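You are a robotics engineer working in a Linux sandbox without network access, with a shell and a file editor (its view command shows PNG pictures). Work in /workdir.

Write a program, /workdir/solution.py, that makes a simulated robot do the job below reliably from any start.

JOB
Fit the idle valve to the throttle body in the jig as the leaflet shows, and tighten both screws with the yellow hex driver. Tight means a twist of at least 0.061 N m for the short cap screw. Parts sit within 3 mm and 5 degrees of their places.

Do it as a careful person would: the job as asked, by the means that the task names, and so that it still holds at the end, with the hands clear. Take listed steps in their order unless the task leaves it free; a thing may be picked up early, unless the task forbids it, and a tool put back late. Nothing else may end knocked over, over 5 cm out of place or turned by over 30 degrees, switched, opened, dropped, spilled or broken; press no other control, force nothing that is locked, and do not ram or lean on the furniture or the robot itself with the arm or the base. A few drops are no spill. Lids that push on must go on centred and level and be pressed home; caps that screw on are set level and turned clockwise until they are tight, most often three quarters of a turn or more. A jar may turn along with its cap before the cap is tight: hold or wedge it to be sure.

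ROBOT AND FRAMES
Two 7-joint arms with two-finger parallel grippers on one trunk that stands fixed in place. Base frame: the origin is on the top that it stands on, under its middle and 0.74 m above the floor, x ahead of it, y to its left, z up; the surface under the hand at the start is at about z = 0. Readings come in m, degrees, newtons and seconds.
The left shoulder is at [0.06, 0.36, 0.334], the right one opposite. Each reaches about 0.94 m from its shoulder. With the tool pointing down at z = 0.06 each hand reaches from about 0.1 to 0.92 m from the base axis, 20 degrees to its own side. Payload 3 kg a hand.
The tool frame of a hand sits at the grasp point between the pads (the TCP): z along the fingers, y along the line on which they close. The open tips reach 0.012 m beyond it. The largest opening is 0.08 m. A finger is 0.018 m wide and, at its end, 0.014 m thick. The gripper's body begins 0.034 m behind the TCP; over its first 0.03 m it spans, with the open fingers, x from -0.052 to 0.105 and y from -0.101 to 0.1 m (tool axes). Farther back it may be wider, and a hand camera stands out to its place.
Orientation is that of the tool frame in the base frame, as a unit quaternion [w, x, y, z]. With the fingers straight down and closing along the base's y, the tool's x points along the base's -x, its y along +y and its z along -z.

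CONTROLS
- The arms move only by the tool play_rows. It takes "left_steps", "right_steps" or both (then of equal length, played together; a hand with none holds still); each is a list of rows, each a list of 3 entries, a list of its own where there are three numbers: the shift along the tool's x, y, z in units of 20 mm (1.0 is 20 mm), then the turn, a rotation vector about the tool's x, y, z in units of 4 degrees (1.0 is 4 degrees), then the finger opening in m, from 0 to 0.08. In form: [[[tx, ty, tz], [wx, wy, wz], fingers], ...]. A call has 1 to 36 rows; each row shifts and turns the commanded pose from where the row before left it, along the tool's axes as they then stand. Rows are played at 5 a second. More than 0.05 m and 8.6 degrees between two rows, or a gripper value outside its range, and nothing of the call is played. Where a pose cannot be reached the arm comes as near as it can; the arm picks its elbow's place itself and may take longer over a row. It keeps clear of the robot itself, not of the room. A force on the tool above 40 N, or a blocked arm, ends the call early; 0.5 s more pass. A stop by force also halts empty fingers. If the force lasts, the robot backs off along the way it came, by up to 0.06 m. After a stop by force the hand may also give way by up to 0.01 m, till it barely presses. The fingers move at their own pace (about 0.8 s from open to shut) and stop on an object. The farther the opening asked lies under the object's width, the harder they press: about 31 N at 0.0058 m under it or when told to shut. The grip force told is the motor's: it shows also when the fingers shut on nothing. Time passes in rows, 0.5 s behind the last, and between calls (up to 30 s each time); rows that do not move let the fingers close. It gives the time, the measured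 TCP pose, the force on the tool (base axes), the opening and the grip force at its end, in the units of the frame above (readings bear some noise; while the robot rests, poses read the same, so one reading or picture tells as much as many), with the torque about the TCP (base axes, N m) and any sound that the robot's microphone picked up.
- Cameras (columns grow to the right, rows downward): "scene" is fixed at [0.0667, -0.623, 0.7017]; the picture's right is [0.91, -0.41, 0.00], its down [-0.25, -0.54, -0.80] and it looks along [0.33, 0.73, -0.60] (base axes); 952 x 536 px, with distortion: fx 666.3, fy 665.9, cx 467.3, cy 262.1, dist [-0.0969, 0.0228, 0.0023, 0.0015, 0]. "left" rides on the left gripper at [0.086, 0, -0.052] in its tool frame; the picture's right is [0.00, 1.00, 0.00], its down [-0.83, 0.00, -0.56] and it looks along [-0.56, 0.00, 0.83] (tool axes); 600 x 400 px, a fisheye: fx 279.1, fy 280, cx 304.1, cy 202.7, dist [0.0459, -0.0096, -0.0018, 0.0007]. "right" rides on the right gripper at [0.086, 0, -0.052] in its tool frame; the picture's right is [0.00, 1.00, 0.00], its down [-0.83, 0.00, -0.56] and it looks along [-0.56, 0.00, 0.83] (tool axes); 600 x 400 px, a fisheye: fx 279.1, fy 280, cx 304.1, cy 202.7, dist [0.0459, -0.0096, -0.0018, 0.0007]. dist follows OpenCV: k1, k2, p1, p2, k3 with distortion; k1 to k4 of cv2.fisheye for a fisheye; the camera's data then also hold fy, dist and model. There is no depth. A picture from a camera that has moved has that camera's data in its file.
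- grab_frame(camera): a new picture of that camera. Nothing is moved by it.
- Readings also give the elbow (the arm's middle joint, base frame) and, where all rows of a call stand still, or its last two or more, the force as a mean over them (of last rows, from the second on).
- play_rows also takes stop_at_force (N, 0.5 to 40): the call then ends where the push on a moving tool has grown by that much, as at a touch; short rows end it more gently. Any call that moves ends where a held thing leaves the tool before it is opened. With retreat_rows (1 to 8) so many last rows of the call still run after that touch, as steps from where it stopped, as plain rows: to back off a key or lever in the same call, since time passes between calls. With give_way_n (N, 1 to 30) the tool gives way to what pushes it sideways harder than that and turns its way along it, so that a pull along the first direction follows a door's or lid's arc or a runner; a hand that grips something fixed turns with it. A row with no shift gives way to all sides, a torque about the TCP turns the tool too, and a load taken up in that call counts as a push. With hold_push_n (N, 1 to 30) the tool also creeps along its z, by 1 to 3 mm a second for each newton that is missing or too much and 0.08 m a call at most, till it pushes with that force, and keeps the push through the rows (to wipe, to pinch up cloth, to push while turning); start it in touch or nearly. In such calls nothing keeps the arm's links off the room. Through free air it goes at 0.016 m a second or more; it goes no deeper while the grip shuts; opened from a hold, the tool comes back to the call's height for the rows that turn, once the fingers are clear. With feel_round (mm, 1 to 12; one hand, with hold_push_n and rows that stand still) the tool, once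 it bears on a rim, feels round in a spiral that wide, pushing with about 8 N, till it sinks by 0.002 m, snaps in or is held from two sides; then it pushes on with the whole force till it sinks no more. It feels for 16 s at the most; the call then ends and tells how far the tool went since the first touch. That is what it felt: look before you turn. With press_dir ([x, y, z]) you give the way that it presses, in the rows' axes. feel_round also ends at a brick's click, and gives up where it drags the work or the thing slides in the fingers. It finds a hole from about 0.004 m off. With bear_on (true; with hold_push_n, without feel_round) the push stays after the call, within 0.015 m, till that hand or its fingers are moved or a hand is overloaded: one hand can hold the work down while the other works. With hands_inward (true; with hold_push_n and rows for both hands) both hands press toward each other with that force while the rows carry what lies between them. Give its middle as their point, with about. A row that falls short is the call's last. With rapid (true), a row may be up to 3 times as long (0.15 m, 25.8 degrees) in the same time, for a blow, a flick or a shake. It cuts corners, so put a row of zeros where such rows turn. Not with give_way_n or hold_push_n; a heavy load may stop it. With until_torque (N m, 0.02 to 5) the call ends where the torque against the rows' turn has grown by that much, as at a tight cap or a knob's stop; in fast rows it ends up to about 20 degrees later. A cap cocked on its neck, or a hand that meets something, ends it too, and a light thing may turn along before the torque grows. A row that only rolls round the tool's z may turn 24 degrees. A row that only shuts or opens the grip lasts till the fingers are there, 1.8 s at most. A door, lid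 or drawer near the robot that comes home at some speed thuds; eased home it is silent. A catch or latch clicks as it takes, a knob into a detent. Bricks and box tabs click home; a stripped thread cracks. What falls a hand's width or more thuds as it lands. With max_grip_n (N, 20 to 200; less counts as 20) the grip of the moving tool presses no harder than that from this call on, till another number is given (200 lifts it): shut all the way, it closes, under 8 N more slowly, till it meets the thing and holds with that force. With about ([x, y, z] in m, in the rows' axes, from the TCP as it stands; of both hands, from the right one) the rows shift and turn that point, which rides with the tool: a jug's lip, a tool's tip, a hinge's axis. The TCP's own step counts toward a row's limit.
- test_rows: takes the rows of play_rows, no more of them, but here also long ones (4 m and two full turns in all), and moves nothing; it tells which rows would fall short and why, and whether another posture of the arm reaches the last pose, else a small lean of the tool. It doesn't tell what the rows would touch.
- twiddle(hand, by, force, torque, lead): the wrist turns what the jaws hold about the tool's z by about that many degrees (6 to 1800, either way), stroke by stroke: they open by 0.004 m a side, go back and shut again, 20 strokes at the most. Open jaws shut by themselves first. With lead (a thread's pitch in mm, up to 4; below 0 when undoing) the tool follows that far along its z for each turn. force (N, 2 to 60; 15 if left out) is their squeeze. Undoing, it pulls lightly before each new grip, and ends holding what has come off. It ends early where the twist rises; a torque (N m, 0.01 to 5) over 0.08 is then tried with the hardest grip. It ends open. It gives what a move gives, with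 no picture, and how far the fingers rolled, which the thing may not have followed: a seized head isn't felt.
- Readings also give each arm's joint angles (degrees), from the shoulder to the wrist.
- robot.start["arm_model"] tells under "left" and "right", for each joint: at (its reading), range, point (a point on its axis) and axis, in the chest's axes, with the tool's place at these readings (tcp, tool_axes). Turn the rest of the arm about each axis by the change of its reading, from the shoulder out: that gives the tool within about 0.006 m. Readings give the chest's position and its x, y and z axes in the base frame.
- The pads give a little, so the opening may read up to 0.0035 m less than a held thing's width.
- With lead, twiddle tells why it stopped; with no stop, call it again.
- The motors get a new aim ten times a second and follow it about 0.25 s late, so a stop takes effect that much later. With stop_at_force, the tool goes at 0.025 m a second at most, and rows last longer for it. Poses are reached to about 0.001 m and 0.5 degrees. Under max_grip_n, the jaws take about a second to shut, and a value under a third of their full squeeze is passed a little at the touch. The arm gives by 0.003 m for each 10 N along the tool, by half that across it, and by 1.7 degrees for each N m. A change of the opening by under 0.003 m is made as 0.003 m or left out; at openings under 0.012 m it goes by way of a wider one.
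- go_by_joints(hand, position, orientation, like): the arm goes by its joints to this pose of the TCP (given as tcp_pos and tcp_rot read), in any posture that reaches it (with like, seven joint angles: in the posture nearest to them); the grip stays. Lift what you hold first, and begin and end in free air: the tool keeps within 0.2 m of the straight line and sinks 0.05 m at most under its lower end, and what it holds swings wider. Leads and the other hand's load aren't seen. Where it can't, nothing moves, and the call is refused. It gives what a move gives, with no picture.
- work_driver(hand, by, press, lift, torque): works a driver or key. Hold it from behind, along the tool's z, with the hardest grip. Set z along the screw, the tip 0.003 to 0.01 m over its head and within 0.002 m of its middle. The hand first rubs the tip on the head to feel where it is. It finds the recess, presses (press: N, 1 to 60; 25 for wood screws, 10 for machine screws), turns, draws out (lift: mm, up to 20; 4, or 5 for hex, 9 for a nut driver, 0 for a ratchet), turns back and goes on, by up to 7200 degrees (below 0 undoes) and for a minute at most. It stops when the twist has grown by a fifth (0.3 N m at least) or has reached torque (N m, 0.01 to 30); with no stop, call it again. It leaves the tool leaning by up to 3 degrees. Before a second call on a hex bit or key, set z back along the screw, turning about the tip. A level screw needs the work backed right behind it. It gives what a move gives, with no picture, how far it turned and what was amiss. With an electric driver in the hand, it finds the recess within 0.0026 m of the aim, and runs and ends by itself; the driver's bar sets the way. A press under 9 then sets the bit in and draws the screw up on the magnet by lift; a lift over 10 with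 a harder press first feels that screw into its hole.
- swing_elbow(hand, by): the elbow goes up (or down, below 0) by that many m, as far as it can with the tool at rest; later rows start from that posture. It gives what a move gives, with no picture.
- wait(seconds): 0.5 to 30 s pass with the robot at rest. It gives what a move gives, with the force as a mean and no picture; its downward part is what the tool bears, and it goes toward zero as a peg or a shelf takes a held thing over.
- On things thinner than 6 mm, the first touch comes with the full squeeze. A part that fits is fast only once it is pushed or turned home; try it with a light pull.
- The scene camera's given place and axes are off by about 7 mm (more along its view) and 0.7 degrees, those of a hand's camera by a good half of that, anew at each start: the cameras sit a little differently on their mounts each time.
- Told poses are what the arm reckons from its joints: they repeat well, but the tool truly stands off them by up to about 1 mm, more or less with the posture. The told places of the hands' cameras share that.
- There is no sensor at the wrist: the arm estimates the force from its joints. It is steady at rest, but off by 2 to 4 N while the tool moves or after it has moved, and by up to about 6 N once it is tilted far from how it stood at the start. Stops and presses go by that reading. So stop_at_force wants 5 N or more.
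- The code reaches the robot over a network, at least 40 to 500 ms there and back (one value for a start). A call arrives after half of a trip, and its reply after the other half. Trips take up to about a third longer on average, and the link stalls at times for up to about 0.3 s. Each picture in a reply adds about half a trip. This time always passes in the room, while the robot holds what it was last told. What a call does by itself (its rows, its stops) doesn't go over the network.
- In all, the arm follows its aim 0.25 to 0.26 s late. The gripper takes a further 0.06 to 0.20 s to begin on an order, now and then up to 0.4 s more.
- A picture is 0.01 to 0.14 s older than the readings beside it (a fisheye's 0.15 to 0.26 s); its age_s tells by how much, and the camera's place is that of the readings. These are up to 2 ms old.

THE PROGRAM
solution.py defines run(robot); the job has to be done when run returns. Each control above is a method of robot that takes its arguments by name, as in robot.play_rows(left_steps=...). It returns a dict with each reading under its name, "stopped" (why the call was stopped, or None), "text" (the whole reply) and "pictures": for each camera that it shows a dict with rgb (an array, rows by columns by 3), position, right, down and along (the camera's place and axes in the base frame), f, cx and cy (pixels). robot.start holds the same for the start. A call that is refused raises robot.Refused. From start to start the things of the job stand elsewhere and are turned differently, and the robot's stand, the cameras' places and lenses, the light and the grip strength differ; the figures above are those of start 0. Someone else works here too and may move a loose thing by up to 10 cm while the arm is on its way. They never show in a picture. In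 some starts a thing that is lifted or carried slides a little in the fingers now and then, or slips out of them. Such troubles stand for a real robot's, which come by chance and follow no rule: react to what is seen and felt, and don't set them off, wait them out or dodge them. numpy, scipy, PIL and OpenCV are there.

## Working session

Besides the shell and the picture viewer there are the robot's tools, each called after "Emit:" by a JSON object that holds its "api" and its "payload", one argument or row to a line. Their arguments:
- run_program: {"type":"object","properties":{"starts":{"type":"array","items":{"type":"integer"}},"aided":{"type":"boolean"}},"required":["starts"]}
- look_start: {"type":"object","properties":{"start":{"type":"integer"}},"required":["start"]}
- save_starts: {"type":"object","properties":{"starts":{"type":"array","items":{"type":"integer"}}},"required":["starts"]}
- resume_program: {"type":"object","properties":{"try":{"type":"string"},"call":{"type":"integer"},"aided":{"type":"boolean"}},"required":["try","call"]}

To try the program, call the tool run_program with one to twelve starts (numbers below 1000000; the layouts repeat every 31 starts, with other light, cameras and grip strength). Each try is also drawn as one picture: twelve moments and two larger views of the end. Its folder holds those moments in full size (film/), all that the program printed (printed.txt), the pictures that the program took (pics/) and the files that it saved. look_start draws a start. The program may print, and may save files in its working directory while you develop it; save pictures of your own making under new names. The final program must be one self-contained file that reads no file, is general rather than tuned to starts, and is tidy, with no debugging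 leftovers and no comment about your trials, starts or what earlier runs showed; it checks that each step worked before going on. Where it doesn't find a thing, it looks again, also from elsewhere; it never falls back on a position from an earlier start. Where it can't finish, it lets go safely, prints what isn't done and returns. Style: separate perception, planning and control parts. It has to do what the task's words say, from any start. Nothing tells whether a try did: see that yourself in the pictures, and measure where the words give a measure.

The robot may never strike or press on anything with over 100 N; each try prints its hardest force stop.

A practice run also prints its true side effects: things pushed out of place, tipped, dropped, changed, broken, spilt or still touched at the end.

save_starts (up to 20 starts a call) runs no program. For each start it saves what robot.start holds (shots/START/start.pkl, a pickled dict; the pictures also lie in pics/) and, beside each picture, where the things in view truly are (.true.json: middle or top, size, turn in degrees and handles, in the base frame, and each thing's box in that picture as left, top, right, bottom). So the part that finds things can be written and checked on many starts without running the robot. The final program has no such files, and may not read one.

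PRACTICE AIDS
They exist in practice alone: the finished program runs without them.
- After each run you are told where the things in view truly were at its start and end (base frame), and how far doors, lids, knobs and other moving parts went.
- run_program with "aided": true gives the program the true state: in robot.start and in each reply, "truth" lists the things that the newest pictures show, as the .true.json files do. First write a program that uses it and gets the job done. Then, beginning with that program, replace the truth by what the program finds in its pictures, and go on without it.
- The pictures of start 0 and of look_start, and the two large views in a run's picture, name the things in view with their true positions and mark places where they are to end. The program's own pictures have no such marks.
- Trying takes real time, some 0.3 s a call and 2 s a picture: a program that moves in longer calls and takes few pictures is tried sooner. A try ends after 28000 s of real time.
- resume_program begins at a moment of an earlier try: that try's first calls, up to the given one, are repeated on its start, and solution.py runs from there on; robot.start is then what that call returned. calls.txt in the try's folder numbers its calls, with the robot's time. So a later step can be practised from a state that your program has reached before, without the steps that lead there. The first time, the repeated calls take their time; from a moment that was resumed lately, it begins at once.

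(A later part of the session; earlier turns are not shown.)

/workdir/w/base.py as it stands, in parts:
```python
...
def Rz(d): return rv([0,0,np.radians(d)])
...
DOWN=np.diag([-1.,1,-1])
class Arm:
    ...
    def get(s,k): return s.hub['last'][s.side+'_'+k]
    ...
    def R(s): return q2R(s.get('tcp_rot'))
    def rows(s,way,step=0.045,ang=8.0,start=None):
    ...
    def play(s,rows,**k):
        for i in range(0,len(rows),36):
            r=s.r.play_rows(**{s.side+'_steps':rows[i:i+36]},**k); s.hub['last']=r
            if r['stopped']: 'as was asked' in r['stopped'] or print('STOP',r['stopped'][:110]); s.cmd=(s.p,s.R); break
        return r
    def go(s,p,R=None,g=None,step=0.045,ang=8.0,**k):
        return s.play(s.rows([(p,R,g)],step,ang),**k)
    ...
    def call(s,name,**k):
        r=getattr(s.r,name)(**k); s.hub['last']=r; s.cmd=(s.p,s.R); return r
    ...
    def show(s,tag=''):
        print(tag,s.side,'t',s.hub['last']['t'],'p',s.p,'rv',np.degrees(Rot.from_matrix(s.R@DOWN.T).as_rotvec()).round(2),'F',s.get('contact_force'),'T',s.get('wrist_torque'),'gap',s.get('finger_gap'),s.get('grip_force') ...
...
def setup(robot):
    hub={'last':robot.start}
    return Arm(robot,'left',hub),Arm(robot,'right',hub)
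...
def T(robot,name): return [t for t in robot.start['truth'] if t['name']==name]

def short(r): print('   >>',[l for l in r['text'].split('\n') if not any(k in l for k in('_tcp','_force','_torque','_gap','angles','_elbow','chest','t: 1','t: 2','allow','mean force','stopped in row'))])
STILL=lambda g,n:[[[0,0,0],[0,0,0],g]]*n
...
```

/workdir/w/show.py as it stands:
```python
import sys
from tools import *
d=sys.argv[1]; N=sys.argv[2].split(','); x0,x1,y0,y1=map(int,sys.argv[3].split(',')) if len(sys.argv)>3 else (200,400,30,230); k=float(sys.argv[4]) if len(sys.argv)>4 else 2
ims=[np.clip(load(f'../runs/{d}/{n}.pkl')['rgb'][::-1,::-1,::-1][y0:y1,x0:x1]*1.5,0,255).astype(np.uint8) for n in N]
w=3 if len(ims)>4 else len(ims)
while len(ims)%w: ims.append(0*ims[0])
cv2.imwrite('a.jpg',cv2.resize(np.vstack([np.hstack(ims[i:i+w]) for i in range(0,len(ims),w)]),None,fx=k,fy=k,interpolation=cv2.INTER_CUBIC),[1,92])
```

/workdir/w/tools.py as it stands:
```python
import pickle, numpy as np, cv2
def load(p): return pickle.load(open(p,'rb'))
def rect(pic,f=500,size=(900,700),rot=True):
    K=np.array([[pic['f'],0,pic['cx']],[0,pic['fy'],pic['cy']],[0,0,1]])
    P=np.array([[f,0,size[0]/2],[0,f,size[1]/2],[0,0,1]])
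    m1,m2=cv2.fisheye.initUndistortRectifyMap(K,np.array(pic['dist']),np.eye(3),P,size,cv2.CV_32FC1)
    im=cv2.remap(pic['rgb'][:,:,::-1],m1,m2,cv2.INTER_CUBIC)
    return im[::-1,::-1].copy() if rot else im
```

Emit:
{"api": "resume_program", "payload": {
  "try": "011_start47",
  "call": 100,
  "aided": true
}}

```text
start 47: the program ran to its end; ended at 359 s after 114 calls; force stops 0; side effects: idle driver is still touched; picture: runs/017_start47/film.png
truly, at the start (base frame, m): valve slide middle [0.249, 0.115, 0.012], turned -99.0 degrees; stepper motor middle [0.383, 0.178, 0.03], turned 66.0 degrees; retaining plate middle [0.29, 0.025, 0.016], turned -90.0 degrees; short cap screw middle [0.229, -0.067, 0.003], turned 61.0 degrees; short cap screw middle [0.397, -0.302, 0.003], turned 69.0 degrees; small hex driver middle [0.4, -0.435, 0.08], turned -90.0 degrees; idle valve leaflet middle [0.608, -0.119, 0.133], turned -88.0 degrees
truly, at the end (base frame, m): stepper motor middle [0.36, -0.175, 0.117], turned 71.0 degrees; retaining plate middle [0.359, -0.175, 0.107], turned -91.0 degrees; short cap screw middle [0.36, -0.151, 0.108], turned 27.0 degrees; short cap screw middle [0.397, -0.302, 0.003], turned 69.0 degrees; small hex driver middle [0.363, -0.15, 0.192], turned 162.0 degrees; idle valve leaflet middle [0.608, -0.119, 0.133], turned -88.0 degrees
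   >> []
3 253.3 [ 0.3599 -0.1506  0.2335] -86 [1.9, 2.1, 4.6] 0.03 -0.1 105.3 [([0.36, -0.151, 0.108], 0, 54.0), ([0.362, -0.149, 0.185], 3, -87.0)]
  probe 0 [ 0.3588 -0.1513  0.2352] -6.0 -198.8 [-2.42, -2.95, 0.82]
   >> []
4 264.2 [ 0.3591 -0.1509  0.2332] -87 [-1.9, 0.5, 3.6] 0.02 0.11 107.4 [([0.36, -0.151, 0.108], 0, 54.0), ([0.358, -0.15, 0.185], 3, -87.0)]
  probe 0 [ 0.3598 -0.1511  0.2361] -4.5 -197.0 [1.22, 0.27, 0.39]
   >> []
5 275.0 [ 0.3598 -0.1517  0.233 ] -85 [-3.7, -0.6, 5.8] 0.2 -0.06 105.1 [([0.36, -0.151, 0.108], 0, 51.0), ([0.359, -0.154, 0.185], 2, -86.0)]
  probe 0 [ 0.3605 -0.1499  0.2354] -4.7 -197.5 [-1.67, -0.23, -1.59]
   >> []
6 286.0 [ 0.3621 -0.1502  0.2327] -86 [2.5, -1.4, 3.4] 0.08 0.03 105.7 [([0.36, -0.151, 0.108], 0, 51.0), ([0.364, -0.151, 0.185], 2, -86.0)]
  probe 0 [ 0.3587 -0.1506  0.2347] -4.9 -197.8 [-0.85, 0.53, -0.39]
   >> []
7 297.1 [ 0.3604 -0.1499  0.2326] -86 [1.6, 2.6, 2.3] 0.04 -0.02 106.7 [([0.36, -0.151, 0.108], 0, 50.0), ([0.362, -0.149, 0.185], 3, -87.0)]
  probe 0 [ 0.3581 -0.1519  0.2335] -5.5 -198.6 [-0.92, -2.7, 0.34]
   >> ['t: 308.2']
8 308.2 [ 0.3585 -0.1522  0.2321] -87 [-2.2, -1.7, 7.1] 0.09 0.11 107.3 [([0.36, -0.151, 0.108], 0, 56.0), ([0.357, -0.15, 0.185], 3, -87.0)]
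  probe 0 [ 0.3596 -0.1502  0.2335] -5.0 -196.8 [-0.87, -0.27, -0.28]
   >> ['t: 319.4']
9 319.4 [ 0.3601 -0.1505  0.2319] -86 [-3.2, -0.1, 6.1] 0.01 -0.05 105.6 [([0.36, -0.151, 0.108], 0, 43.0), ([0.359, -0.148, 0.185], 4, -85.0)]
  probe 0 [ 0.3598 -0.1512  0.2339] -4.1 -197.5 [-0.48, 0.43, -0.16]
   >> ['t: 330.3']
10 330.3 [ 0.3602 -0.1509  0.2321] -86 [-1.9, -0.1, 4.4] 0.12 0.0 106.2 [([0.36, -0.151, 0.108], 0, 42.0), ([0.359, -0.148, 0.185], 4, -86.0)]
  probe 0 [ 0.36   -0.1501  0.2328] -4.6 -197.5 [-0.4, 0.12, -0.32]
   >> ['t: 341.5']
11 341.5 [ 0.36   -0.1504  0.2318] -86 [-1.9, -0.2, 4.2] 0.15 0.01 106.1 [([0.36, -0.151, 0.108], 0, 27.0), ([0.359, -0.147, 0.185], 4, -86.0)]
0 [ 0.3601 -0.1505  0.2387] -197.6 [-0.4, -0.2, -1.7] -0.05 0.0266 [([0.36, -0.151, 0.108], 0, 27.0), ([0.363, -0.15, 0.192], 5, 162.0)]
1 [ 0.3601 -0.1505  0.2387] -197.6 [-0.5, 0.0, -1.7] -0.04 0.0266 [([0.36, -0.151, 0.108], 0, 27.0), ([0.363, -0.15, 0.192], 5, 162.0)]
2 [ 0.3601 -0.1505  0.2387] -197.6 [-0.4, -0.1, -1.7] -0.05 0.0266 [([0.36, -0.151, 0.108], 0, 27.0), ([0.363, -0.15, 0.192], 5, 162.0)]
3 [ 0.3601 -0.1505  0.2387] -197.6 [-0.5, -0.2, -1.5] -0.03 0.0266 [([0.36, -0.151, 0.108], 0, 27.0), ([0.363, -0.15, 0.192], 5, 162.0)]
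```

```bash
cd /workdir && cat runs/017_start47/printed.txt | cut -c1-300
```

```text
start right t 164.0 p [ 0.3599 -0.151   0.2482] rv [  0.    0.  161.7] F [-1.5, 0.4, -1.1] T [-0.02, -0.11, -0.1] gap 0.0266 20.7 J [41.5, -25.5, -7.0, 158.0, -4.1, 47.4, -123.7]
  probe 0 [ 0.3612 -0.15    0.2442] 0.9 -197.8 [-2.46, -1.09, 8.62]
  probe 1 [ 0.3608 -0.1509  0.2414] -1.9 -197.8 [-0.91, -0.33, 1.39]
   >> []
0 173.2 [ 0.3606 -0.151   0.2406] -86 [-1.0, -0.5, 4.4] 0.0 0.05 103.7 [([0.36, -0.151, 0.108], 0, 66.0), ([0.36, -0.151, 0.191], 0, -86.0)]
  probe 0 [ 0.361  -0.1502  0.2434] 0.6 -197.8 [-2.33, -1.77, 9.9]
  probe 1 [ 0.3608 -0.1503  0.2435] 0.7 -197.9 [-2.19, -2.37, 11.41]
  probe 2 [ 0.3607 -0.1504  0.2436] 0.8 -197.8 [-3.03, -1.14, 10.72]
  probe 3 [ 0.3609 -0.1506  0.2435] 0.7 -197.8 [-2.93, -2.65, 14.19]
  probe 4 [ 0.3604 -0.1504  0.2434] 0.6 -197.8 [-3.1, -1.75, 11.7]
  probe 5 [ 0.3606 -0.1502  0.2434] 0.6 -197.8 [-2.44, -1.65, 13.09]
  probe 6 [ 0.3605 -0.15    0.2433] 0.5 -197.8 [-1.2, -2.87, 11.02]
  probe 7 [ 0.3609 -0.1503  0.2434] 0.6 -197.8 [-1.89, -1.14, 11.03]
   >> []
1 208.5 [ 0.36   -0.1509  0.2431] -86 [-1.8, 0.4, 4.2] -0.09 0.04 103.5 [([0.36, -0.151, 0.108], 0, 65.0), ([0.361, -0.151, 0.194], 1, -86.0)]
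  probe 0 [ 0.3614 -0.1503  0.2432] 1.0 -197.7 [-3.63, -1.11, 13.66]
  probe 1 [ 0.3613 -0.1505  0.2432] 1.0 -197.7 [-2.18, -1.22, 13.75]
  probe 2 [ 0.3605 -0.1503  0.2432] 1.0 -197.7 [-0.65, -1.68, 12.42]
  probe 3 [ 0.3612 -0.1501  0.2429] 0.7 -197.7 [-2.84, -1.37, 13.58]
  probe 4 [ 0.3611 -0.1505  0.2431] 0.9 -197.7 [-2.45, -1.11, 14.93]
  probe 5 [ 0.3613 -0.1502  0.2427] 0.5 -197.7 [-2.04, -2.73, 14.19]
  probe 6 [ 0.3609 -0.1506  0.243 ] 0.8 -197.7 [-1.83, -1.78, 12.78]
  probe 7 [ 0.3612 -0.1503  0.2431] 0.9 -197.7 [-2.27, -2.84, 13.44]
   >> []
2 242.4 [ 0.3619 -0.1504  0.2335] -86 [2.2, -0.3, 3.3] 0.05 0.17 105.2 [([0.36, -0.151, 0.108], 0, 57.0), ([0.363, -0.152, 0.185], 2, -86.0)]
  probe 0 [ 0.3588 -0.151   0.2361] -5.6 -197.6 [-1.74, -0.54, 0.06]
   >> []
3 253.3 [ 0.3599 -0.1506  0.2335] -86 [1.9, 2.1, 4.6] 0.03 -0.1 105.3 [([0.36, -0.151, 0.108], 0, 54.0), ([0.362, -0.149, 0.185], 3, -87.0)]
  probe 0 [ 0.3588 -0.1513  0.2352] -6.0 -198.8 [-2.42, -2.95, 0.82]
   >> []
4 264.2 [ 0.3591 -0.1509  0.2332] -87 [-1.9, 0.5, 3.6] 0.02 0.11 107.4 [([0.36, -0.151, 0.108], 0, 54.0), ([0.358, -0.15, 0.185], 3, -87.0)]
  probe 0 [ 0.3598 -0.1511  0.2361] -4.5 -197.0 [1.22, 0.27, 0.39]
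   >> []
5 275.0 [ 0.3598 -0.1517  0.233 ] -85 [-3.7, -0.6, 5.8] 0.2 -0.06 105.1 [([0.36, -0.151, 0.108], 0, 51.0), ([0.359, -0.154, 0.185], 2, -86.0)]
  probe 0 [ 0.3605 -0.1499  0.2354] -4.7 -197.5 [-1.67, -0.23, -1.59]
   >> []
6 286.0 [ 0.3621 -0.1502  0.2327] -86 [2.5, -1.4, 3.4] 0.08 0.03 105.7 [([0.36, -0.151, 0.108], 0, 51.0), ([0.364, -0.151, 0.185], 2, -86.0)]
  probe 0 [ 0.3587 -0.1506  0.2347] -4.9 -197.8 [-0.85, 0.53, -0.39]
   >> []
7 297.1 [ 0.3604 -0.1499  0.2326] -86 [1.6, 2.6, 2.3] 0.04 -0.02 106.7 [([0.36, -0.151, 0.108], 0, 50.0), ([0.362, -0.149, 0.185], 3, -87.0)]
  probe 0 [ 0.3581 -0.1519  0.2335] -5.5 -198.6 [-0.92, -2.7, 0.34]
   >> ['t: 308.2']
8 308.2 [ 0.3585 -0.1522  0.2321] -87 [-2.2, -1.7, 7.1] 0.09 0.11 107.3 [([0.36, -0.151, 0.108], 0, 56.0), ([0.357, -0.15, 0.185], 3, -87.0)]
  probe 0 [ 0.3596 -0.1502  0.2335] -5.0 -196.8 [-0.87, -0.27, -0.28]
   >> ['t: 319.4']
9 319.4 [ 0.3601 -0.1505  0.2319] -86 [-3.2, -0.1, 6.1] 0.01 -0.05 105.6 [([0.36, -0.151, 0.108], 0, 43.0), ([0.359, -0.148, 0.185], 4, -85.0)]
  probe 0 [ 0.3598 -0.1512  0.2339] -4.1 -197.5 [-0.48, 0.43, -0.16]
   >> ['t: 330.3']
10 330.3 [ 0.3602 -0.1509  0.2321] -86 [-1.9, -0.1, 4.4] 0.12 0.0 106.2 [([0.36, -0.151, 0.108], 0, 42.0), ([0.359, -0.148, 0.185], 4, -86.0)]
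  probe 0 [ 0.36   -0.1501  0.2328] -4.6 -197.5 [-0.4, 0.12, -0.32]
   >> ['t: 341.5']
11 341.5 [ 0.36   -0.1504  0.2318] -86 [-1.9, -0.2, 4.2] 0.15 0.01 106.1 [([0.36, -0.151, 0.108], 0, 27.0), ([0.359, -0.147, 0.185], 4, -86.0)]
0 [ 0.3601 -0.1505  0.2387] -197.6 [-0.4, -0.2, -1.7] -0.05 0.0266 [([0.36, -0.151, 0.108], 0, 27.0), ([0.363, -0.15, 0.192], 5, 162.0)]
1 [ 0.3601 -0.1505  0.2387] -197.6 [-0.5, 0.0, -1.7] -0.04 0.0266 [([0.36, -0.151, 0.108], 0, 27.0), ([0.363, -0.15, 0.192], 5, 162.0)]
2 [ 0.3601 -0.1505  0.2387] -197.6 [-0.4, -0.1, -1.7] -0.05 0.0266 [([0.36, -0.151, 0.108], 0, 27.0), ([0.363, -0.15, 0.192], 5, 162.0)]
3 [ 0.3601 -0.1505  0.2387] -197.6 [-0.5, -0.2, -1.5] -0.03 0.0266 [([0.36, -0.151, 0.108], 0, 27.0), ([0.363, -0.15, 0.192], 5, 162.0)]
```

```bash
cd /workdir
cd w && ls ../runs/011_start47 ../runs/012_start47 && python3 show.py 011_start47 d_air,d_over,d_work0,d_up 150,450,40,340 2
```

```text
../runs/011_start47:
calls.txt
d_air.pkl
d_held.pkl
d_hover.pkl
d_open.pkl
d_over.pkl
d_up.pkl
d_work0.pkl
film
film.png
pics
printed.txt
solution.py

../runs/012_start47:
calls.txt
film
film.png
pics
printed.txt
solution.py
```

View /workdir/w/a.jpg

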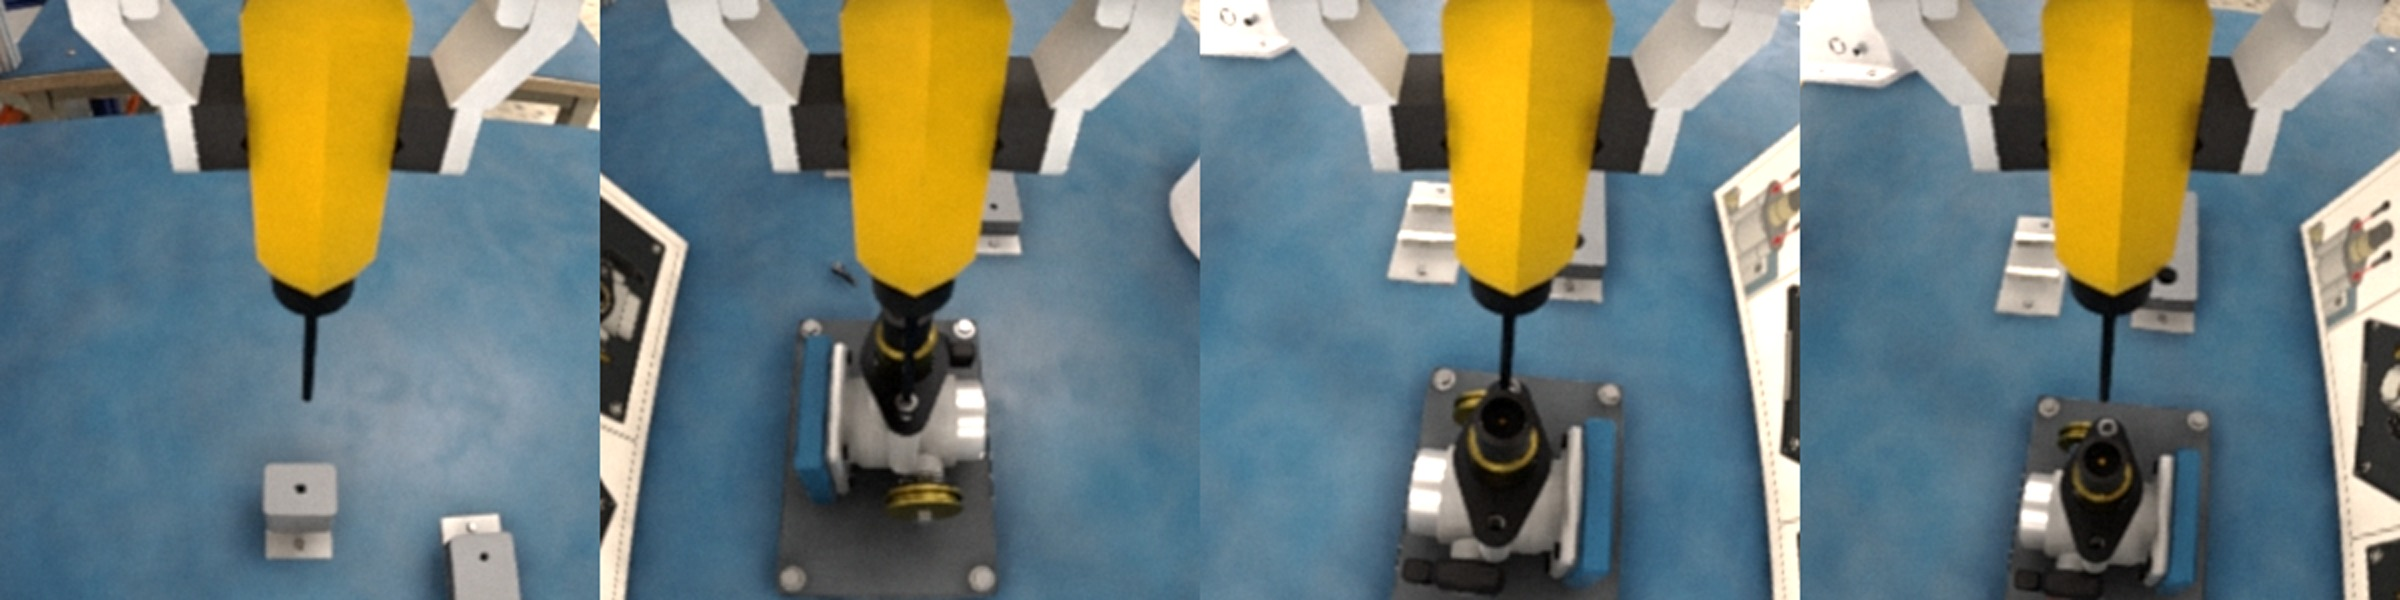

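```bash
cd /workdir && cat > w/e9.py <<'EOF'
def st(Rr):
    t=Rr.r.grab_frame(camera='right')['truth']; return [(x['centre'],x['tilt'],x['yaw']) for x in t if ('screw' in x['name'] and x['centre'][2]>.05) or 'driver' in x['name']]
def yaw(R): return np.degrees(np.arctan2(R[1,1],R[0,1]))-90
def run(robot):
    L,Rr=setup(robot); Rr.open=0
    p=np.array([0.3602,-0.1508,0.2485]); tot=0
    for i in range(8):
        y=yaw(Rr.R); Rr.go(Rr.p+Z*0.01); Rr.go(p+Z*0.01,Rz(y)@DOWN)
        j=Rr.get('joint angles')[6]; n=int(abs(j+100)//24); 
        if n: Rr.play([[[0,0,0],[0,0,-6.0*np.sign(j+100)],0]]*n); Rr.cmd=(Rr.cmd[0],Rr.cmd[1]@Rz(-24*n*np.sign(j+100)))
        Rr.go(p-Z*tot/360*0.0008); Rr.show('start')
        t0=Rr.hub['last']['t']
        r=Rr.call('work_driver',hand='right',by=3600,press=5,lift=5,torque=0.15); tot+=r.get('turned',0)
        print(i,round(r['t']-t0),r.get('turned'),r['stopped'],Rr.p,round(yaw(Rr.R)),Rr.get('contact_force'),Rr.get('wrist_torque')[2],Rr.get('joint angles')[6],st(Rr)); short(r)
EOF
cat w/base.py w/e9.py > solution.py
```

```text
(no output)
```

Emit:
{"api": "resume_program", "payload": {
  "try": "011_start47",
  "call": 100,
  "aided": true
}}

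```text
start 47: the program ran to its end; ended at 694 s after 48 calls; force stops 0; side effects: idle driver is still touched; picture: runs/018_start47/film.png
truly, at the start (base frame, m): valve slide middle [0.249, 0.115, 0.012], turned -99.0 degrees; stepper motor middle [0.383, 0.178, 0.03], turned 66.0 degrees; retaining plate middle [0.29, 0.025, 0.016], turned -90.0 degrees; short cap screw middle [0.229, -0.067, 0.003], turned 61.0 degrees; short cap screw middle [0.397, -0.302, 0.003], turned 69.0 degrees; small hex driver middle [0.4, -0.435, 0.08], turned -90.0 degrees; idle valve leaflet middle [0.608, -0.119, 0.133], turned -88.0 degrees
truly, at the end (base frame, m): stepper motor middle [0.36, -0.175, 0.117], turned 70.0 degrees; retaining plate middle [0.36, -0.175, 0.107], turned -90.0 degrees; short cap screw middle [0.36, -0.151, 0.106], turned 55.0 degrees; short cap screw middle [0.397, -0.302, 0.003], turned 69.0 degrees; small hex driver middle [0.36, -0.144, 0.185], turned -145.0 degrees; idle valve leaflet middle [0.608, -0.119, 0.133], turned -88.0 degrees
6 -0.1457  0.2344] -137 [-0.8, -0.3, -0.2] 0.05 -177.4 [([0.36, -0.151, 0.107], 0, 102.0), ([0.36, -0.145, 0.185], 1, -137.0)]
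   >> ['t: 303.4', 'turned: 0.0', 'stopped: the bit has found no recess']
start right t 308.1 p [ 0.3602 -0.1508  0.2476] rv [ -0.16   0.16 151.4 ] F [-1.1, -0.1, 0.7] T [-0.01, -0.07, 0.11] gap 0.0266 20.5 J [44.6, -25.5, -10.1, 157.9, -6.1, 47.5, -111.8]
2 49 191.0 None [ 0.3599 -0.1524  0.2452] -96 [-1.2, 1.5, -1.0] -0.12 113.1 [([0.36, -0.151, 0.107], 0, -122.0), ([0.36, -0.152, 0.196], 1, -96.0)]
   >> ['t: 356.9', 'turned: 191.0']
start right t 362.5 p [ 0.3597 -0.1498  0.2475] rv [-0.39  0.   95.84] F [-0.8, -0.1, -0.4] T [0.01, -0.08, 0.11] gap 0.0266 20.9 J [35.1, -25.2, 0.1, 158.1, -0.4, 47.1, -60.4]
3 63 0.0 the bit has found no recess [ 0.3606 -0.1447  0.2443] -156 [-0.5, 0.1, -1.2] 0.09 -159.4 [([0.36, -0.151, 0.107], 0, -127.0), ([0.36, -0.144, 0.196], 0, -156.0)]
   >> ['t: 425.6', 'turned: 0.0', 'stopped: the bit has found no recess']
start right t 430.0 p [ 0.3599 -0.1507  0.2468] rv [ -0.16   0.16 155.63] F [-0.4, 0.3, 0.3] T [-0.08, 0.17, 0.13] gap 0.0266 20.7 J [44.5, -25.4, -10.0, 158.0, -6.0, 47.3, -116.1]
4 72 111.0 None [ 0.3594 -0.1505  0.2473] -92 [0.2, -1.0, -1.2] 0.05 108.7 [([0.36, -0.151, 0.107], 0, -158.0), ([0.36, -0.15, 0.199], 1, -92.0)]
   >> ['t: 502.1', 'turned: 111.0']
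start right t 507.8 p [ 0.3599 -0.1502  0.2472] rv [ -0.26   0.   100.23] F [-0.7, -0.5, 0.5] T [0.03, 0.01, -0.05] gap 0.0266 21.3 J [36.1, -25.1, -1.1, 158.0, -0.9, 47.1, -64.5]
5 54 1292.0 None [ 0.3616 -0.154   0.2472] -82 [-0.6, -0.5, -0.5] 0.01 99.9 [([0.36, -0.151, 0.106], 0, 74.0), ([0.361, -0.154, 0.199], 1, -82.0)]
   >> ['t: 562.3', 'turned: 1292.0']
start right t 568.0 p [ 0.3595 -0.1507  0.244 ] rv [ -0.27  -0.13 109.7 ] F [-0.3, 0.7, -0.5] T [-0.05, 0.0, 0.01] gap 0.0266 20.9 J [38.6, -25.0, -3.8, 158.4, -2.4, 46.4, -72.9]
6 57 221.0 None [ 0.3596 -0.1451  0.239 ] -92 [-0.7, 0.4, -1.9] -0.06 111.2 [([0.36, -0.151, 0.106], 0, 54.0), ([0.359, -0.145, 0.191], 1, -92.0)]
   >> ['t: 624.7', 'turned: 221.0']
start right t 630.4 p [ 0.3612 -0.15    0.2441] rv [ 0.    0.13 99.82] F [0.2, 0.1, -0.1] T [-0.01, 0.07, -0.01] gap 0.0266 21.2 J [37.0, -24.4, -2.1, 158.0, -1.3, 46.6, -63.9]
7 63 0.0 the bit has found no recess [ 0.3605 -0.1437  0.2329] -145 [-0.8, 0.5, -1.7] -0.03 -170.2 [([0.36, -0.151, 0.106], 0, 55.0), ([0.36, -0.144, 0.185], 1, -145.0)]
   >> ['t: 693.5', 'turned: 0.0', 'stopped: the bit has found no recess']
```

```bash
cd /workdir; cat runs/018_start47/printed.txt | cut -c1-400
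```

```text
start right t 161.3 p [ 0.36   -0.1508  0.2488] rv [  0.13   0.   101.93] F [-0.9, 0.6, -1.7] T [-0.11, -0.01, -0.03] gap 0.0266 21.2 J [32.0, -25.4, 3.0, 157.9, 1.8, 47.5, -68.4]
0 73 291.0 None [ 0.36   -0.1504  0.246 ] -96 [-1.2, 0.6, -0.8] 0.09 116.8 [([0.36, -0.151, 0.107], 0, 118.0), ([0.359, -0.151, 0.196], 0, -96.0)]
   >> ['turned: 291.0']
start right t 240.3 p [ 0.3603 -0.1509  0.2479] rv [ 0.    0.13 96.49] F [-2.0, 0.4, -0.3] T [-0.1, -0.11, 0.1] gap 0.0266 21.0 J [37.0, -25.2, -2.2, 157.8, -1.3, 47.5, -60.6]
1 63 0.0 the bit has found no recess [ 0.3606 -0.1457  0.2344] -137 [-0.8, -0.3, -0.2] 0.05 -177.4 [([0.36, -0.151, 0.107], 0, 102.0), ([0.36, -0.145, 0.185], 1, -137.0)]
   >> ['t: 303.4', 'turned: 0.0', 'stopped: the bit has found no recess']
start right t 308.1 p [ 0.3602 -0.1508  0.2476] rv [ -0.16   0.16 151.4 ] F [-1.1, -0.1, 0.7] T [-0.01, -0.07, 0.11] gap 0.0266 20.5 J [44.6, -25.5, -10.1, 157.9, -6.1, 47.5, -111.8]
2 49 191.0 None [ 0.3599 -0.1524  0.2452] -96 [-1.2, 1.5, -1.0] -0.12 113.1 [([0.36, -0.151, 0.107], 0, -122.0), ([0.36, -0.152, 0.196], 1, -96.0)]
   >> ['t: 356.9', 'turned: 191.0']
start right t 362.5 p [ 0.3597 -0.1498  0.2475] rv [-0.39  0.   95.84] F [-0.8, -0.1, -0.4] T [0.01, -0.08, 0.11] gap 0.0266 20.9 J [35.1, -25.2, 0.1, 158.1, -0.4, 47.1, -60.4]
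3 63 0.0 the bit has found no recess [ 0.3606 -0.1447  0.2443] -156 [-0.5, 0.1, -1.2] 0.09 -159.4 [([0.36, -0.151, 0.107], 0, -127.0), ([0.36, -0.144, 0.196], 0, -156.0)]
   >> ['t: 425.6', 'turned: 0.0', 'stopped: the bit has found no recess']
start right t 430.0 p [ 0.3599 -0.1507  0.2468] rv [ -0.16   0.16 155.63] F [-0.4, 0.3, 0.3] T [-0.08, 0.17, 0.13] gap 0.0266 20.7 J [44.5, -25.4, -10.0, 158.0, -6.0, 47.3, -116.1]
4 72 111.0 None [ 0.3594 -0.1505  0.2473] -92 [0.2, -1.0, -1.2] 0.05 108.7 [([0.36, -0.151, 0.107], 0, -158.0), ([0.36, -0.15, 0.199], 1, -92.0)]
   >> ['t: 502.1', 'turned: 111.0']
start right t 507.8 p [ 0.3599 -0.1502  0.2472] rv [ -0.26   0.   100.23] F [-0.7, -0.5, 0.5] T [0.03, 0.01, -0.05] gap 0.0266 21.3 J [36.1, -25.1, -1.1, 158.0, -0.9, 47.1, -64.5]
5 54 1292.0 None [ 0.3616 -0.154   0.2472] -82 [-0.6, -0.5, -0.5] 0.01 99.9 [([0.36, -0.151, 0.106], 0, 74.0), ([0.361, -0.154, 0.199], 1, -82.0)]
   >> ['t: 562.3', 'turned: 1292.0']
start right t 568.0 p [ 0.3595 -0.1507  0.244 ] rv [ -0.27  -0.13 109.7 ] F [-0.3, 0.7, -0.5] T [-0.05, 0.0, 0.01] gap 0.0266 20.9 J [38.6, -25.0, -3.8, 158.4, -2.4, 46.4, -72.9]
6 57 221.0 None [ 0.3596 -0.1451  0.239 ] -92 [-0.7, 0.4, -1.9] -0.06 111.2 [([0.36, -0.151, 0.106], 0, 54.0), ([0.359, -0.145, 0.191], 1, -92.0)]
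   >> ['t: 624.7', 'turned: 221.0']
start right t 630.4 p [ 0.3612 -0.15    0.2441] rv [ 0.    0.13 99.82] F [0.2, 0.1, -0.1] T [-0.01, 0.07, -0.01] gap 0.0266 21.2 J [37.0, -24.4, -2.1, 158.0, -1.3, 46.6, -63.9]
7 63 0.0 the bit has found no recess [ 0.3605 -0.1437  0.2329] -145 [-0.8, 0.5, -1.7] -0.03 -170.2 [([0.36, -0.151, 0.106], 0, 55.0), ([0.36, -0.144, 0.185], 1, -145.0)]
   >> ['t: 693.5', 'turned: 0.0', 'stopped: the bit has found no recess']
```

```bash
cd /workdir
cat > w/e9.py <<'EOF'
def st(Rr):
    t=Rr.r.grab_frame(camera='right')['truth']; return [(x['centre'],x['tilt'],x['yaw']) for x in t if ('screw' in x['name'] and x['centre'][2]>.05) or 'driver' in x['name']]
def yaw(R): return np.degrees(np.arctan2(R[1,1],R[0,1]))-90
def run(robot):
    L,Rr=setup(robot); Rr.open=0
    p=np.array([0.3602,-0.1508,0.2485]); rng=np.random.default_rng(0)
    Rr.go(p,Rz(42)@DOWN); y0=157
    Rr.go(p,Rz(y0)@DOWN); Rr.show('start'); top=0.2440; log=[]
    for i in range(140):
        if i%10==0:
            s=st(Rr); print(s); sy=s[0][2]; y0=157+((sy+30.5-157+30)%60-30)
        d=rng.uniform(-0.0013,0.0013,2)
        R=Rz(y0)@DOWN
        r=Rr.play(Rr.rows([([p[0]+d[0],p[1]+d[1],top+0.003],R)])+STILL(0,1)+Rr.rows([([p[0]+d[0],p[1]+d[1],top-0.0022],R)],step=0.002)+STILL(0,3))
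        tip=Rr.p+Rr.R[:,2]*0.1256
        log.append([*(d*1000),*((tip[:2]-p[:2])*1000),(Rr.p[2]-top)*1000,yaw(Rr.R)%360-y0,*Rr.get('mean force'),*Rr.get('wrist_torque'),*((Rr.p[:2]-p[:2])*1000)])
        Rr.go(Rr.cmd[0]+Z*0.0052)
    np.save('log.npy',log); print(st(Rr))
EOF
cat w/base.py w/e9.py > solution.py
```

```text
(no output)
```

Emit:
{"api": "resume_program", "payload": {
  "try": "011_start47",
  "call": 100,
  "aided": true
}}

```text
start 47: the program ran to its end; ended at 630 s after 297 calls; force stops 0; side effects: idle driver is still touched; picture: runs/019_start47/film.png
truly, at the start (base frame, m): valve slide middle [0.249, 0.115, 0.012], turned -99.0 degrees; stepper motor middle [0.383, 0.178, 0.03], turned 66.0 degrees; retaining plate middle [0.29, 0.025, 0.016], turned -90.0 degrees; short cap screw middle [0.229, -0.067, 0.003], turned 61.0 degrees; short cap screw middle [0.397, -0.302, 0.003], turned 69.0 degrees; small hex driver middle [0.4, -0.435, 0.08], turned -90.0 degrees; idle valve leaflet middle [0.608, -0.119, 0.133], turned -88.0 degrees
truly, at the end (base frame, m): stepper motor middle [0.36, -0.175, 0.117], turned 70.0 degrees; retaining plate middle [0.36, -0.175, 0.107], turned -89.0 degrees; short cap screw middle [0.36, -0.151, 0.108], turned -47.0 degrees; short cap screw middle [0.397, -0.302, 0.003], turned 69.0 degrees; small hex driver middle [0.362, -0.149, 0.211], turned 163.0 degrees; idle valve leaflet middle [0.608, -0.119, 0.133], turned -88.0 degrees
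start right t 164.0 p [ 0.3601 -0.1513  0.2474] rv [  0.16   0.   156.68] F [-1.9, -0.1, -0.6] T [0.04, -0.15, -0.06] gap 0.0266 20.7 J [40.7, -25.4, -6.2, 158.0, -3.5, 47.3, -119.2]
[([0.36, -0.151, 0.108], 0, -47.0), ([0.359, -0.15, 0.199], 0, 157.0)]
[([0.36, -0.151, 0.108], 0, -47.0), ([0.359, -0.15, 0.198], 0, 163.0)]
[([0.36, -0.151, 0.108], 0, -47.0), ([0.361, -0.151, 0.199], 0, 163.0)]
[([0.36, -0.151, 0.108], 0, -47.0), ([0.359, -0.151, 0.2], 0, 163.0)]
[([0.36, -0.151, 0.108], 0, -47.0), ([0.361, -0.151, 0.201], 0, 163.0)]
[([0.36, -0.151, 0.108], 0, -47.0), ([0.361, -0.149, 0.202], 0, 163.0)]
[([0.36, -0.151, 0.108], 0, -47.0), ([0.361, -0.151, 0.203], 0, 163.0)]
[([0.36, -0.151, 0.108], 0, -47.0), ([0.362, -0.15, 0.204], 0, 163.0)]
[([0.36, -0.151, 0.108], 0, -47.0), ([0.362, -0.151, 0.205], 0, 163.0)]
[([0.36, -0.151, 0.108], 0, -47.0), ([0.361, -0.15, 0.206], 0, 163.0)]
[([0.36, -0.151, 0.108], 0, -47.0), ([0.362, -0.15, 0.207], 0, 163.0)]
[([0.36, -0.151, 0.108], 0, -47.0), ([0.362, -0.149, 0.208], 0, 163.0)]
[([0.36, -0.151, 0.108], 0, -47.0), ([0.361, -0.148, 0.209], 0, 163.0)]
[([0.36, -0.151, 0.108], 0, -47.0), ([0.362, -0.149, 0.21], 0, 163.0)]
[([0.36, -0.151, 0.108], 0, -47.0), ([0.362, -0.149, 0.211], 0, 163.0)]
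```

```bash
cd /workdir; cat runs/019_start47/printed.txt | cut -c1-400; python3 -c "import matplotlib; print(matplotlib.__version__)"; python3 -c "
import numpy as np
np.set_printoptions(precision=2,suppress=True,linewidth=200,threshold=100000)
L=np.load('runs/019_start47/log.npy'); print(L[:60]); print((L[:,2:4]-L[:,:2]).mean(0),(L[:,2:4]-L[:,:2]).std(0))"
```

```text
start right t 164.0 p [ 0.3601 -0.1513  0.2474] rv [  0.16   0.   156.68] F [-1.9, -0.1, -0.6] T [0.04, -0.15, -0.06] gap 0.0266 20.7 J [40.7, -25.4, -6.2, 158.0, -3.5, 47.3, -119.2]
[([0.36, -0.151, 0.108], 0, -47.0), ([0.359, -0.15, 0.199], 0, 157.0)]
[([0.36, -0.151, 0.108], 0, -47.0), ([0.359, -0.15, 0.198], 0, 163.0)]
[([0.36, -0.151, 0.108], 0, -47.0), ([0.361, -0.151, 0.199], 0, 163.0)]
[([0.36, -0.151, 0.108], 0, -47.0), ([0.359, -0.151, 0.2], 0, 163.0)]
[([0.36, -0.151, 0.108], 0, -47.0), ([0.361, -0.151, 0.201], 0, 163.0)]
[([0.36, -0.151, 0.108], 0, -47.0), ([0.361, -0.149, 0.202], 0, 163.0)]
[([0.36, -0.151, 0.108], 0, -47.0), ([0.361, -0.151, 0.203], 0, 163.0)]
[([0.36, -0.151, 0.108], 0, -47.0), ([0.362, -0.15, 0.204], 0, 163.0)]
[([0.36, -0.151, 0.108], 0, -47.0), ([0.362, -0.151, 0.205], 0, 163.0)]
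[([0.36, -0.151, 0.108], 0, -47.0), ([0.361, -0.15, 0.206], 0, 163.0)]
[([0.36, -0.151, 0.108], 0, -47.0), ([0.362, -0.15, 0.207], 0, 163.0)]
[([0.36, -0.151, 0.108], 0, -47.0), ([0.362, -0.149, 0.208], 0, 163.0)]
[([0.36, -0.151, 0.108], 0, -47.0), ([0.361, -0.148, 0.209], 0, 163.0)]
[([0.36, -0.151, 0.108], 0, -47.0), ([0.362, -0.149, 0.21], 0, 163.0)]
[([0.36, -0.151, 0.108], 0, -47.0), ([0.362, -0.149, 0.211], 0, 163.0)]
[[ 0.36 -0.6   0.74 -1.05 -2.7  -0.18 -1.76 -1.44 -0.47 -0.19  0.07  0.02  0.7  -1.3 ]
 [-1.19 -1.26  0.17 -0.88 -2.4  -0.18 -1.25  0.4  -0.29 -0.14 -0.2   0.05 -0.4  -1.3 ]
 [ 0.81  1.07  1.71  1.95  0.2  -0.18 -2.27 -0.04  3.77 -0.2   0.02  0.08  1.6   1.2 ]
 [ 0.28  0.6   0.86  1.98  0.1  -0.18 -1.68 -2.    4.95  0.09  0.13  0.06  1.    1.2 ]
 [ 0.11  1.13  0.91  1.55  0.3  -0.18 -1.79 -0.38  3.92 -0.04  0.08 -0.06  0.8   0.8 ]
 [ 0.82 -1.29  0.62 -1.07 -2.1  -0.18 -1.29 -0.13 -0.23 -0.11  0.11  0.09  0.8  -1.6 ]
 [ 0.93 -1.21  0.81 -0.65 -1.7  -0.18 -1.   -0.56 -0.63  0.04  0.19  0.05  0.7  -1.4 ]
 [ 0.6  -0.84  1.01 -0.35 -2.   -0.18 -2.45 -0.91  0.06 -0.03 -0.02  0.08  0.9  -1.1 ]
 [ 0.94  0.11  2.01  1.25  0.2  -0.18 -2.93 -0.2   4.82 -0.11 -0.06  0.02  1.9   0.5 ]
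 [-0.52 -0.2   0.49 -0.49 -0.8  -0.18 -0.77 -0.9   1.93 -0.18 -0.02  0.    0.2  -0.7 ]
 [-1.23 -0.98  0.27 -0.78 -1.7  -0.18 -0.48 -0.33  0.21  0.08 -0.2   0.09 -0.3  -1.2 ]
 [ 0.44  0.38  0.91  1.65  0.3  -0.18 -1.14 -1.    2.61  0.06  0.04  0.    0.8   0.9 ]
 [ 0.3  -0.3   0.6  -0.3  -2.   -0.18 -0.63 -0.4  -0.16  0.04  0.14  0.06  0.6  -0.3 ]
 [ 1.29  1.25  1.64  1.95  0.4  -0.18 -2.31 -0.91  2.03 -0.01  0.04  0.03  1.6   1.7 ]
 [ 0.48  0.39  1.49  1.11  0.2  -0.18  0.74  0.27  3.87 -0.15  0.19 -0.01  1.2   0.9 ]
 [ 0.49 -0.29  1.   -0.5  -0.9  -0.18 -0.88 -0.64 -0.51  0.23  0.29  0.05  1.   -0.5 ]
 [-0.95  0.58  0.33  0.58 -0.5  -0.18 -0.92 -1.14 -0.36  0.07 -0.19 -0.08 -0.2   0.4 ]
 [ 0.07 -0.49  0.64  0.25 -0.6  -0.18 -0.29  0.55 -1.17  0.05  0.15  0.08  0.6   0.  ]
 [-0.04  1.01  0.64  1.55  0.2  -0.18 -1.47 -0.97  2.06  0.03 -0.1   0.07  0.6   1.3 ]
 [ 1.13 -0.37  1.67  0.2   0.   -0.18 -2.55 -0.33  1.76  0.25 -0.15  0.07  1.6  -0.3 ]
 [ 0.19 -0.46  0.59 -0.69 -0.5  -0.18 -0.88 -0.1  -1.49  0.11  0.01  0.2   0.3  -0.9 ]
 [ 0.25 -0.42  1.19  0.11 -0.2  -0.18 -1.44 -0.64 -0.3   0.05 -0.01  0.09  0.9  -0.1 ]
 [-0.28  1.01  0.49  1.51  0.2  -0.18 -1.7  -0.61  0.54  0.18  0.    0.11  0.2   1.3 ]
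 [-0.71  0.32 -0.21  0.51 -0.3  -0.18 -1.9  -0.38  0.09  0.09 -0.08  0.08 -0.5   0.3 ]
 [-1.08  0.86 -0.4   0.53  0.2  -0.18 -0.28  0.06 -0.63 -0.16  0.    0.1  -0.9   0.6 ]
 [ 0.75 -0.68  1.19 -0.79  0.   -0.18 -1.66 -0.47 -0.32  0.03 -0.13  0.09  0.9  -1.  ]
 [ 0.98 -1.15  2.29 -0.89  0.2  -0.18 -1.75  0.13 -0.78 -0.02 -0.16  0.11  2.   -1.1 ]
 [-0.43 -0.91  0.49 -0.99  0.4  -0.18 -1.47 -0.73 -0.15  0.08 -0.23  0.15  0.2  -1.2 ]
 [-0.13  0.77  1.09  1.11  0.2  -0.18 -1.49 -1.1   0.95  0.02 -0.05  0.09  0.8   0.9 ]
 [-0.7  -1.16 -0.01 -0.79  0.1  -0.18 -1.61  0.11 -0.2   0.04 -0.02  0.03 -0.3  -1.  ]
 [-0.25 -0.78  0.39 -0.69 -0.1  -0.18 -0.97 -0.56 -0.88  0.03  0.01  0.08  0.1  -0.9 ]
 [-1.06  0.21 -0.61  0.11  0.2  -0.18 -0.76 -0.47  0.06  0.04  0.03 -0.02 -0.9  -0.1 ]
 [-0.52  0.45  0.59  0.31  0.5  -0.18 -1.75 -0.78 -0.09  0.01 -0.14 -0.02  0.3   0.1 ]
 [-0.78  1.15  0.19  1.51  0.7  -0.18 -0.07  0.29  0.48  0.04  0.12  0.01 -0.1   1.3 ]
 [-0.35 -1.03  0.29 -0.49  0.8  -0.18 -0.93  0.41 -1.62  0.03 -0.01  0.01  0.   -0.7 ]
 [ 0.34  1.11  1.19  1.41  0.7  -0.18 -0.16 -0.5  -1.09  0.15  0.01  0.05  0.9   1.2 ]
 [-0.16  1.18  1.09  1.31  0.9  -0.18 -1.5  -0.55 -0.76  0.13 -0.11  0.1   0.8   1.1 ]
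 [-0.   -0.19  0.29  0.31  1.7  -0.18  0.58 -0.01 -0.79 -0.05  0.1   0.04  0.    0.1 ]
 [ 0.31  1.29  1.39  1.21  1.5  -0.18 -0.87  0.77 -0.2  -0.02 -0.11  0.05  1.1   1.  ]
 [ 1.17 -0.1   1.79 -0.39  1.6  -0.18 -1.8   0.62 -0.11 -0.02 -0.03  0.11  1.5  -0.6 ]
 [ 0.67 -0.01  1.69 -0.39  0.8  -0.18 -1.    0.18 -1.73  0.    0.02  0.18  1.4  -0.6 ]
 [ 0.08  0.74  0.79  0.91  1.6  -0.18 -0.7   0.05 -0.87 -0.05  0.11  0.1   0.5   0.7 ]
 [-0.22  0.61  0.79  0.71  1.6  -0.18 -0.38 -0.19 -0.17  0.12 -0.02 -0.02  0.5   0.5 ]
 [ 0.55  1.12  1.19  1.61  1.6  -0.18  0.38 -1.   -0.77  0.07 -0.03  0.03  0.9   1.4 ]
 [-1.    0.6  -0.21  1.01  2.1  -0.18  0.43 -0.27  0.79  0.02  0.17 -0.07 -0.5   0.8 ]
 [ 1.11  1.22  1.89  0.91  2.   -0.18 -0.74 -0.16 -1.07 -0.03  0.07  0.05  1.6   0.7 ]
 [-1.26  0.95 -0.61  0.91  1.9  -0.18 -0.26 -0.54  0.46 -0.07  0.06  0.09 -0.9   0.7 ]
 [ 1.25  1.19  1.89  1.81  2.5  -0.18 -1.5  -0.86 -0.25  0.11  0.04  0.12  1.6   1.6 ]
 [-0.91  1.23 -0.11  1.61  2.4  -0.18 -0.21  1.96 -0.08 -0.29  0.1   0.11 -0.4   1.4 ]
 [ 1.01  0.84  1.69  1.01  2.   -0.18 -1.61  0.04 -0.23 -0.04 -0.23  0.06  1.4   0.8 ]
 [-0.05 -0.7   0.69 -0.99  2.3  -0.18 -0.7   0.6  -0.25 -0.01 -0.15  0.01  0.4  -1.2 ]
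 [ 0.78  1.1   1.39  0.81  2.3  -0.18 -0.22  1.11 -0.15 -0.16  0.04  0.04  1.1   0.6 ]
 [-0.61  0.1  -0.21 -0.09  2.8  -0.18  0.65 -0.64 -0.22  0.22  0.21  0.09 -0.5  -0.3 ]
 [-0.15  1.12  0.39  1.21  2.6  -0.18 -1.13 -0.34 -1.83  0.09  0.03 -0.02  0.1   1.  ]
 [-1.19  0.6  -0.31  0.31  2.7  -0.18 -1.11 -0.56 -2.02 -0.08 -0.04  0.19 -0.6   0.1 ]
 [ 0.3  -1.23  1.09 -1.49  3.   -0.18 -0.77 -0.27  0.51 -0.04  0.    0.16  0.8  -1.7 ]
 [ 0.57 -1.26  0.79 -1.79  3.1  -0.18 -0.87 -0.05 -0.38  0.11  0.15  0.05  0.5  -2.  ]
 [ 0.67  0.03  1.59 -0.09  2.9  -0.18  0.2  -0.52 -0.86  0.05  0.18  0.03  1.3  -0.3 ]
 [ 1.12 -1.13  1.79 -1.39  3.4  -0.18 -0.4   0.28 -1.44 -0.08  0.13  0.08  1.5  -1.6 ]
 [ 0.89 -1.13  1.39 -1.59  3.2  -0.18 -1.34 -0.38 -0.66  0.13 -0.03  0.03  1.1  -1.8 ]]
[1.03 0.12] [0.46 0.36]Traceback (most recent call last):
  File "<string>", line 1, in <module>
    import matplotlib; print(matplotlib.__version__)
    ^^^^^^^^^^^^^^^^^
ModuleNotFoundError: No module named 'matplotlib'
```

```bash
cd /workdir && cat > w/e10.py <<'EOF'
def run(robot):
    L,Rr=setup(robot)
    Rr.go([0.45,-0.25,0.35],Rz(45)@DOWN)
    def pose():
        return Rr.p,Rr.R
    def trial(tag,row,n=4):
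        p0,R0=pose()
        for i in range(n): Rr.play([[row[0],row[1],0.08]]*36)
        p1,R1=pose(); N=36*n
        print(tag,'per row mm',R0.T@(p1-p0)*1000/N,'deg',np.degrees(Rot.from_matrix(R0.T@R1).as_rotvec())/N)
    for mm in (0.06,-0.04,0.14): trial(f'x {mm}',([mm/20,0,0],[0,0,0]),2)
    for mm in (0.06,-0.04): trial(f'z {mm}',([0,0,mm/20],[0,0,0]),2)
    for d in (0.04,-0.06,0.14,-0.013): trial(f'wz {d}',([0,0,0],[0,0,d/4]),3)
    for d in (0.04,-0.06): trial(f'wx {d}',([0,0,0],[d/4,0,0]),3)
EOF
cat w/base.py w/e10.py > solution.py
```

```text
(no output)
```

Emit:
{"api": "run_program", "payload": {
  "starts": [47],
  "aided": true
}}

```text
start 47: the program ran to its end; ended at 224 s after 29 calls; force stops 0; side effects: none; picture: runs/020_start47/film.png
truly, at the start (base frame, m): valve slide middle [0.249, 0.115, 0.012], turned -99.0 degrees; stepper motor middle [0.383, 0.178, 0.03], turned 66.0 degrees; retaining plate middle [0.29, 0.025, 0.016], turned -90.0 degrees; short cap screw middle [0.229, -0.067, 0.003], turned 61.0 degrees; short cap screw middle [0.397, -0.302, 0.003], turned 69.0 degrees; small hex driver middle [0.4, -0.435, 0.08], turned -90.0 degrees; idle valve leaflet middle [0.608, -0.119, 0.133], turned -88.0 degrees
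truly, at the end (base frame, m): valve slide middle [0.249, 0.115, 0.012], turned -99.0 degrees; stepper motor middle [0.383, 0.178, 0.03], turned 66.0 degrees; retaining plate middle [0.29, 0.025, 0.016], turned -90.0 degrees; short cap screw middle [0.229, -0.067, 0.003], turned 61.0 degrees; short cap screw middle [0.397, -0.302, 0.003], turned 69.0 degrees; small hex driver middle [0.4, -0.435, 0.08], turned -90.0 degrees; idle valve leaflet middle [0.608, -0.119, 0.133], turned -88.0 degrees
x 0.06 per row mm [ 0.107  -0.0068  0.0084] deg [-0.0015 -0.0006  0.0015]
x -0.04 per row mm [-0.002   0.     -0.0014] deg [0. 0. 0.]
x 0.14 per row mm [ 0.0874 -0.0011 -0.0069] deg [0. 0. 0.]
z 0.06 per row mm [0.0079 0.002  0.1014] deg [0. 0. 0.]
z -0.04 per row mm [0. 0. 0.] deg [0. 0. 0.]
wz 0.04 per row mm [-0.0007  0.0007  0.0019] deg [0.     0.     0.0366]
wz -0.06 per row mm [-0.0007 -0.0006  0.0019] deg [ 0.      0.     -0.0552]
wz 0.14 per row mm [ 0.0026  0.0001 -0.0028] deg [ 0.0004 -0.001   0.1357]
wz -0.013 per row mm [0.     0.     0.0009] deg [-0.    -0.    -0.009]
wx 0.04 per row mm [-0.0015  0.0023  0.0009] deg [ 0.04   -0.0003 -0.0003]
wx -0.06 per row mm [ 0.0013 -0.0036  0.0003] deg [-0.0617  0.0026 -0.0007]
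```

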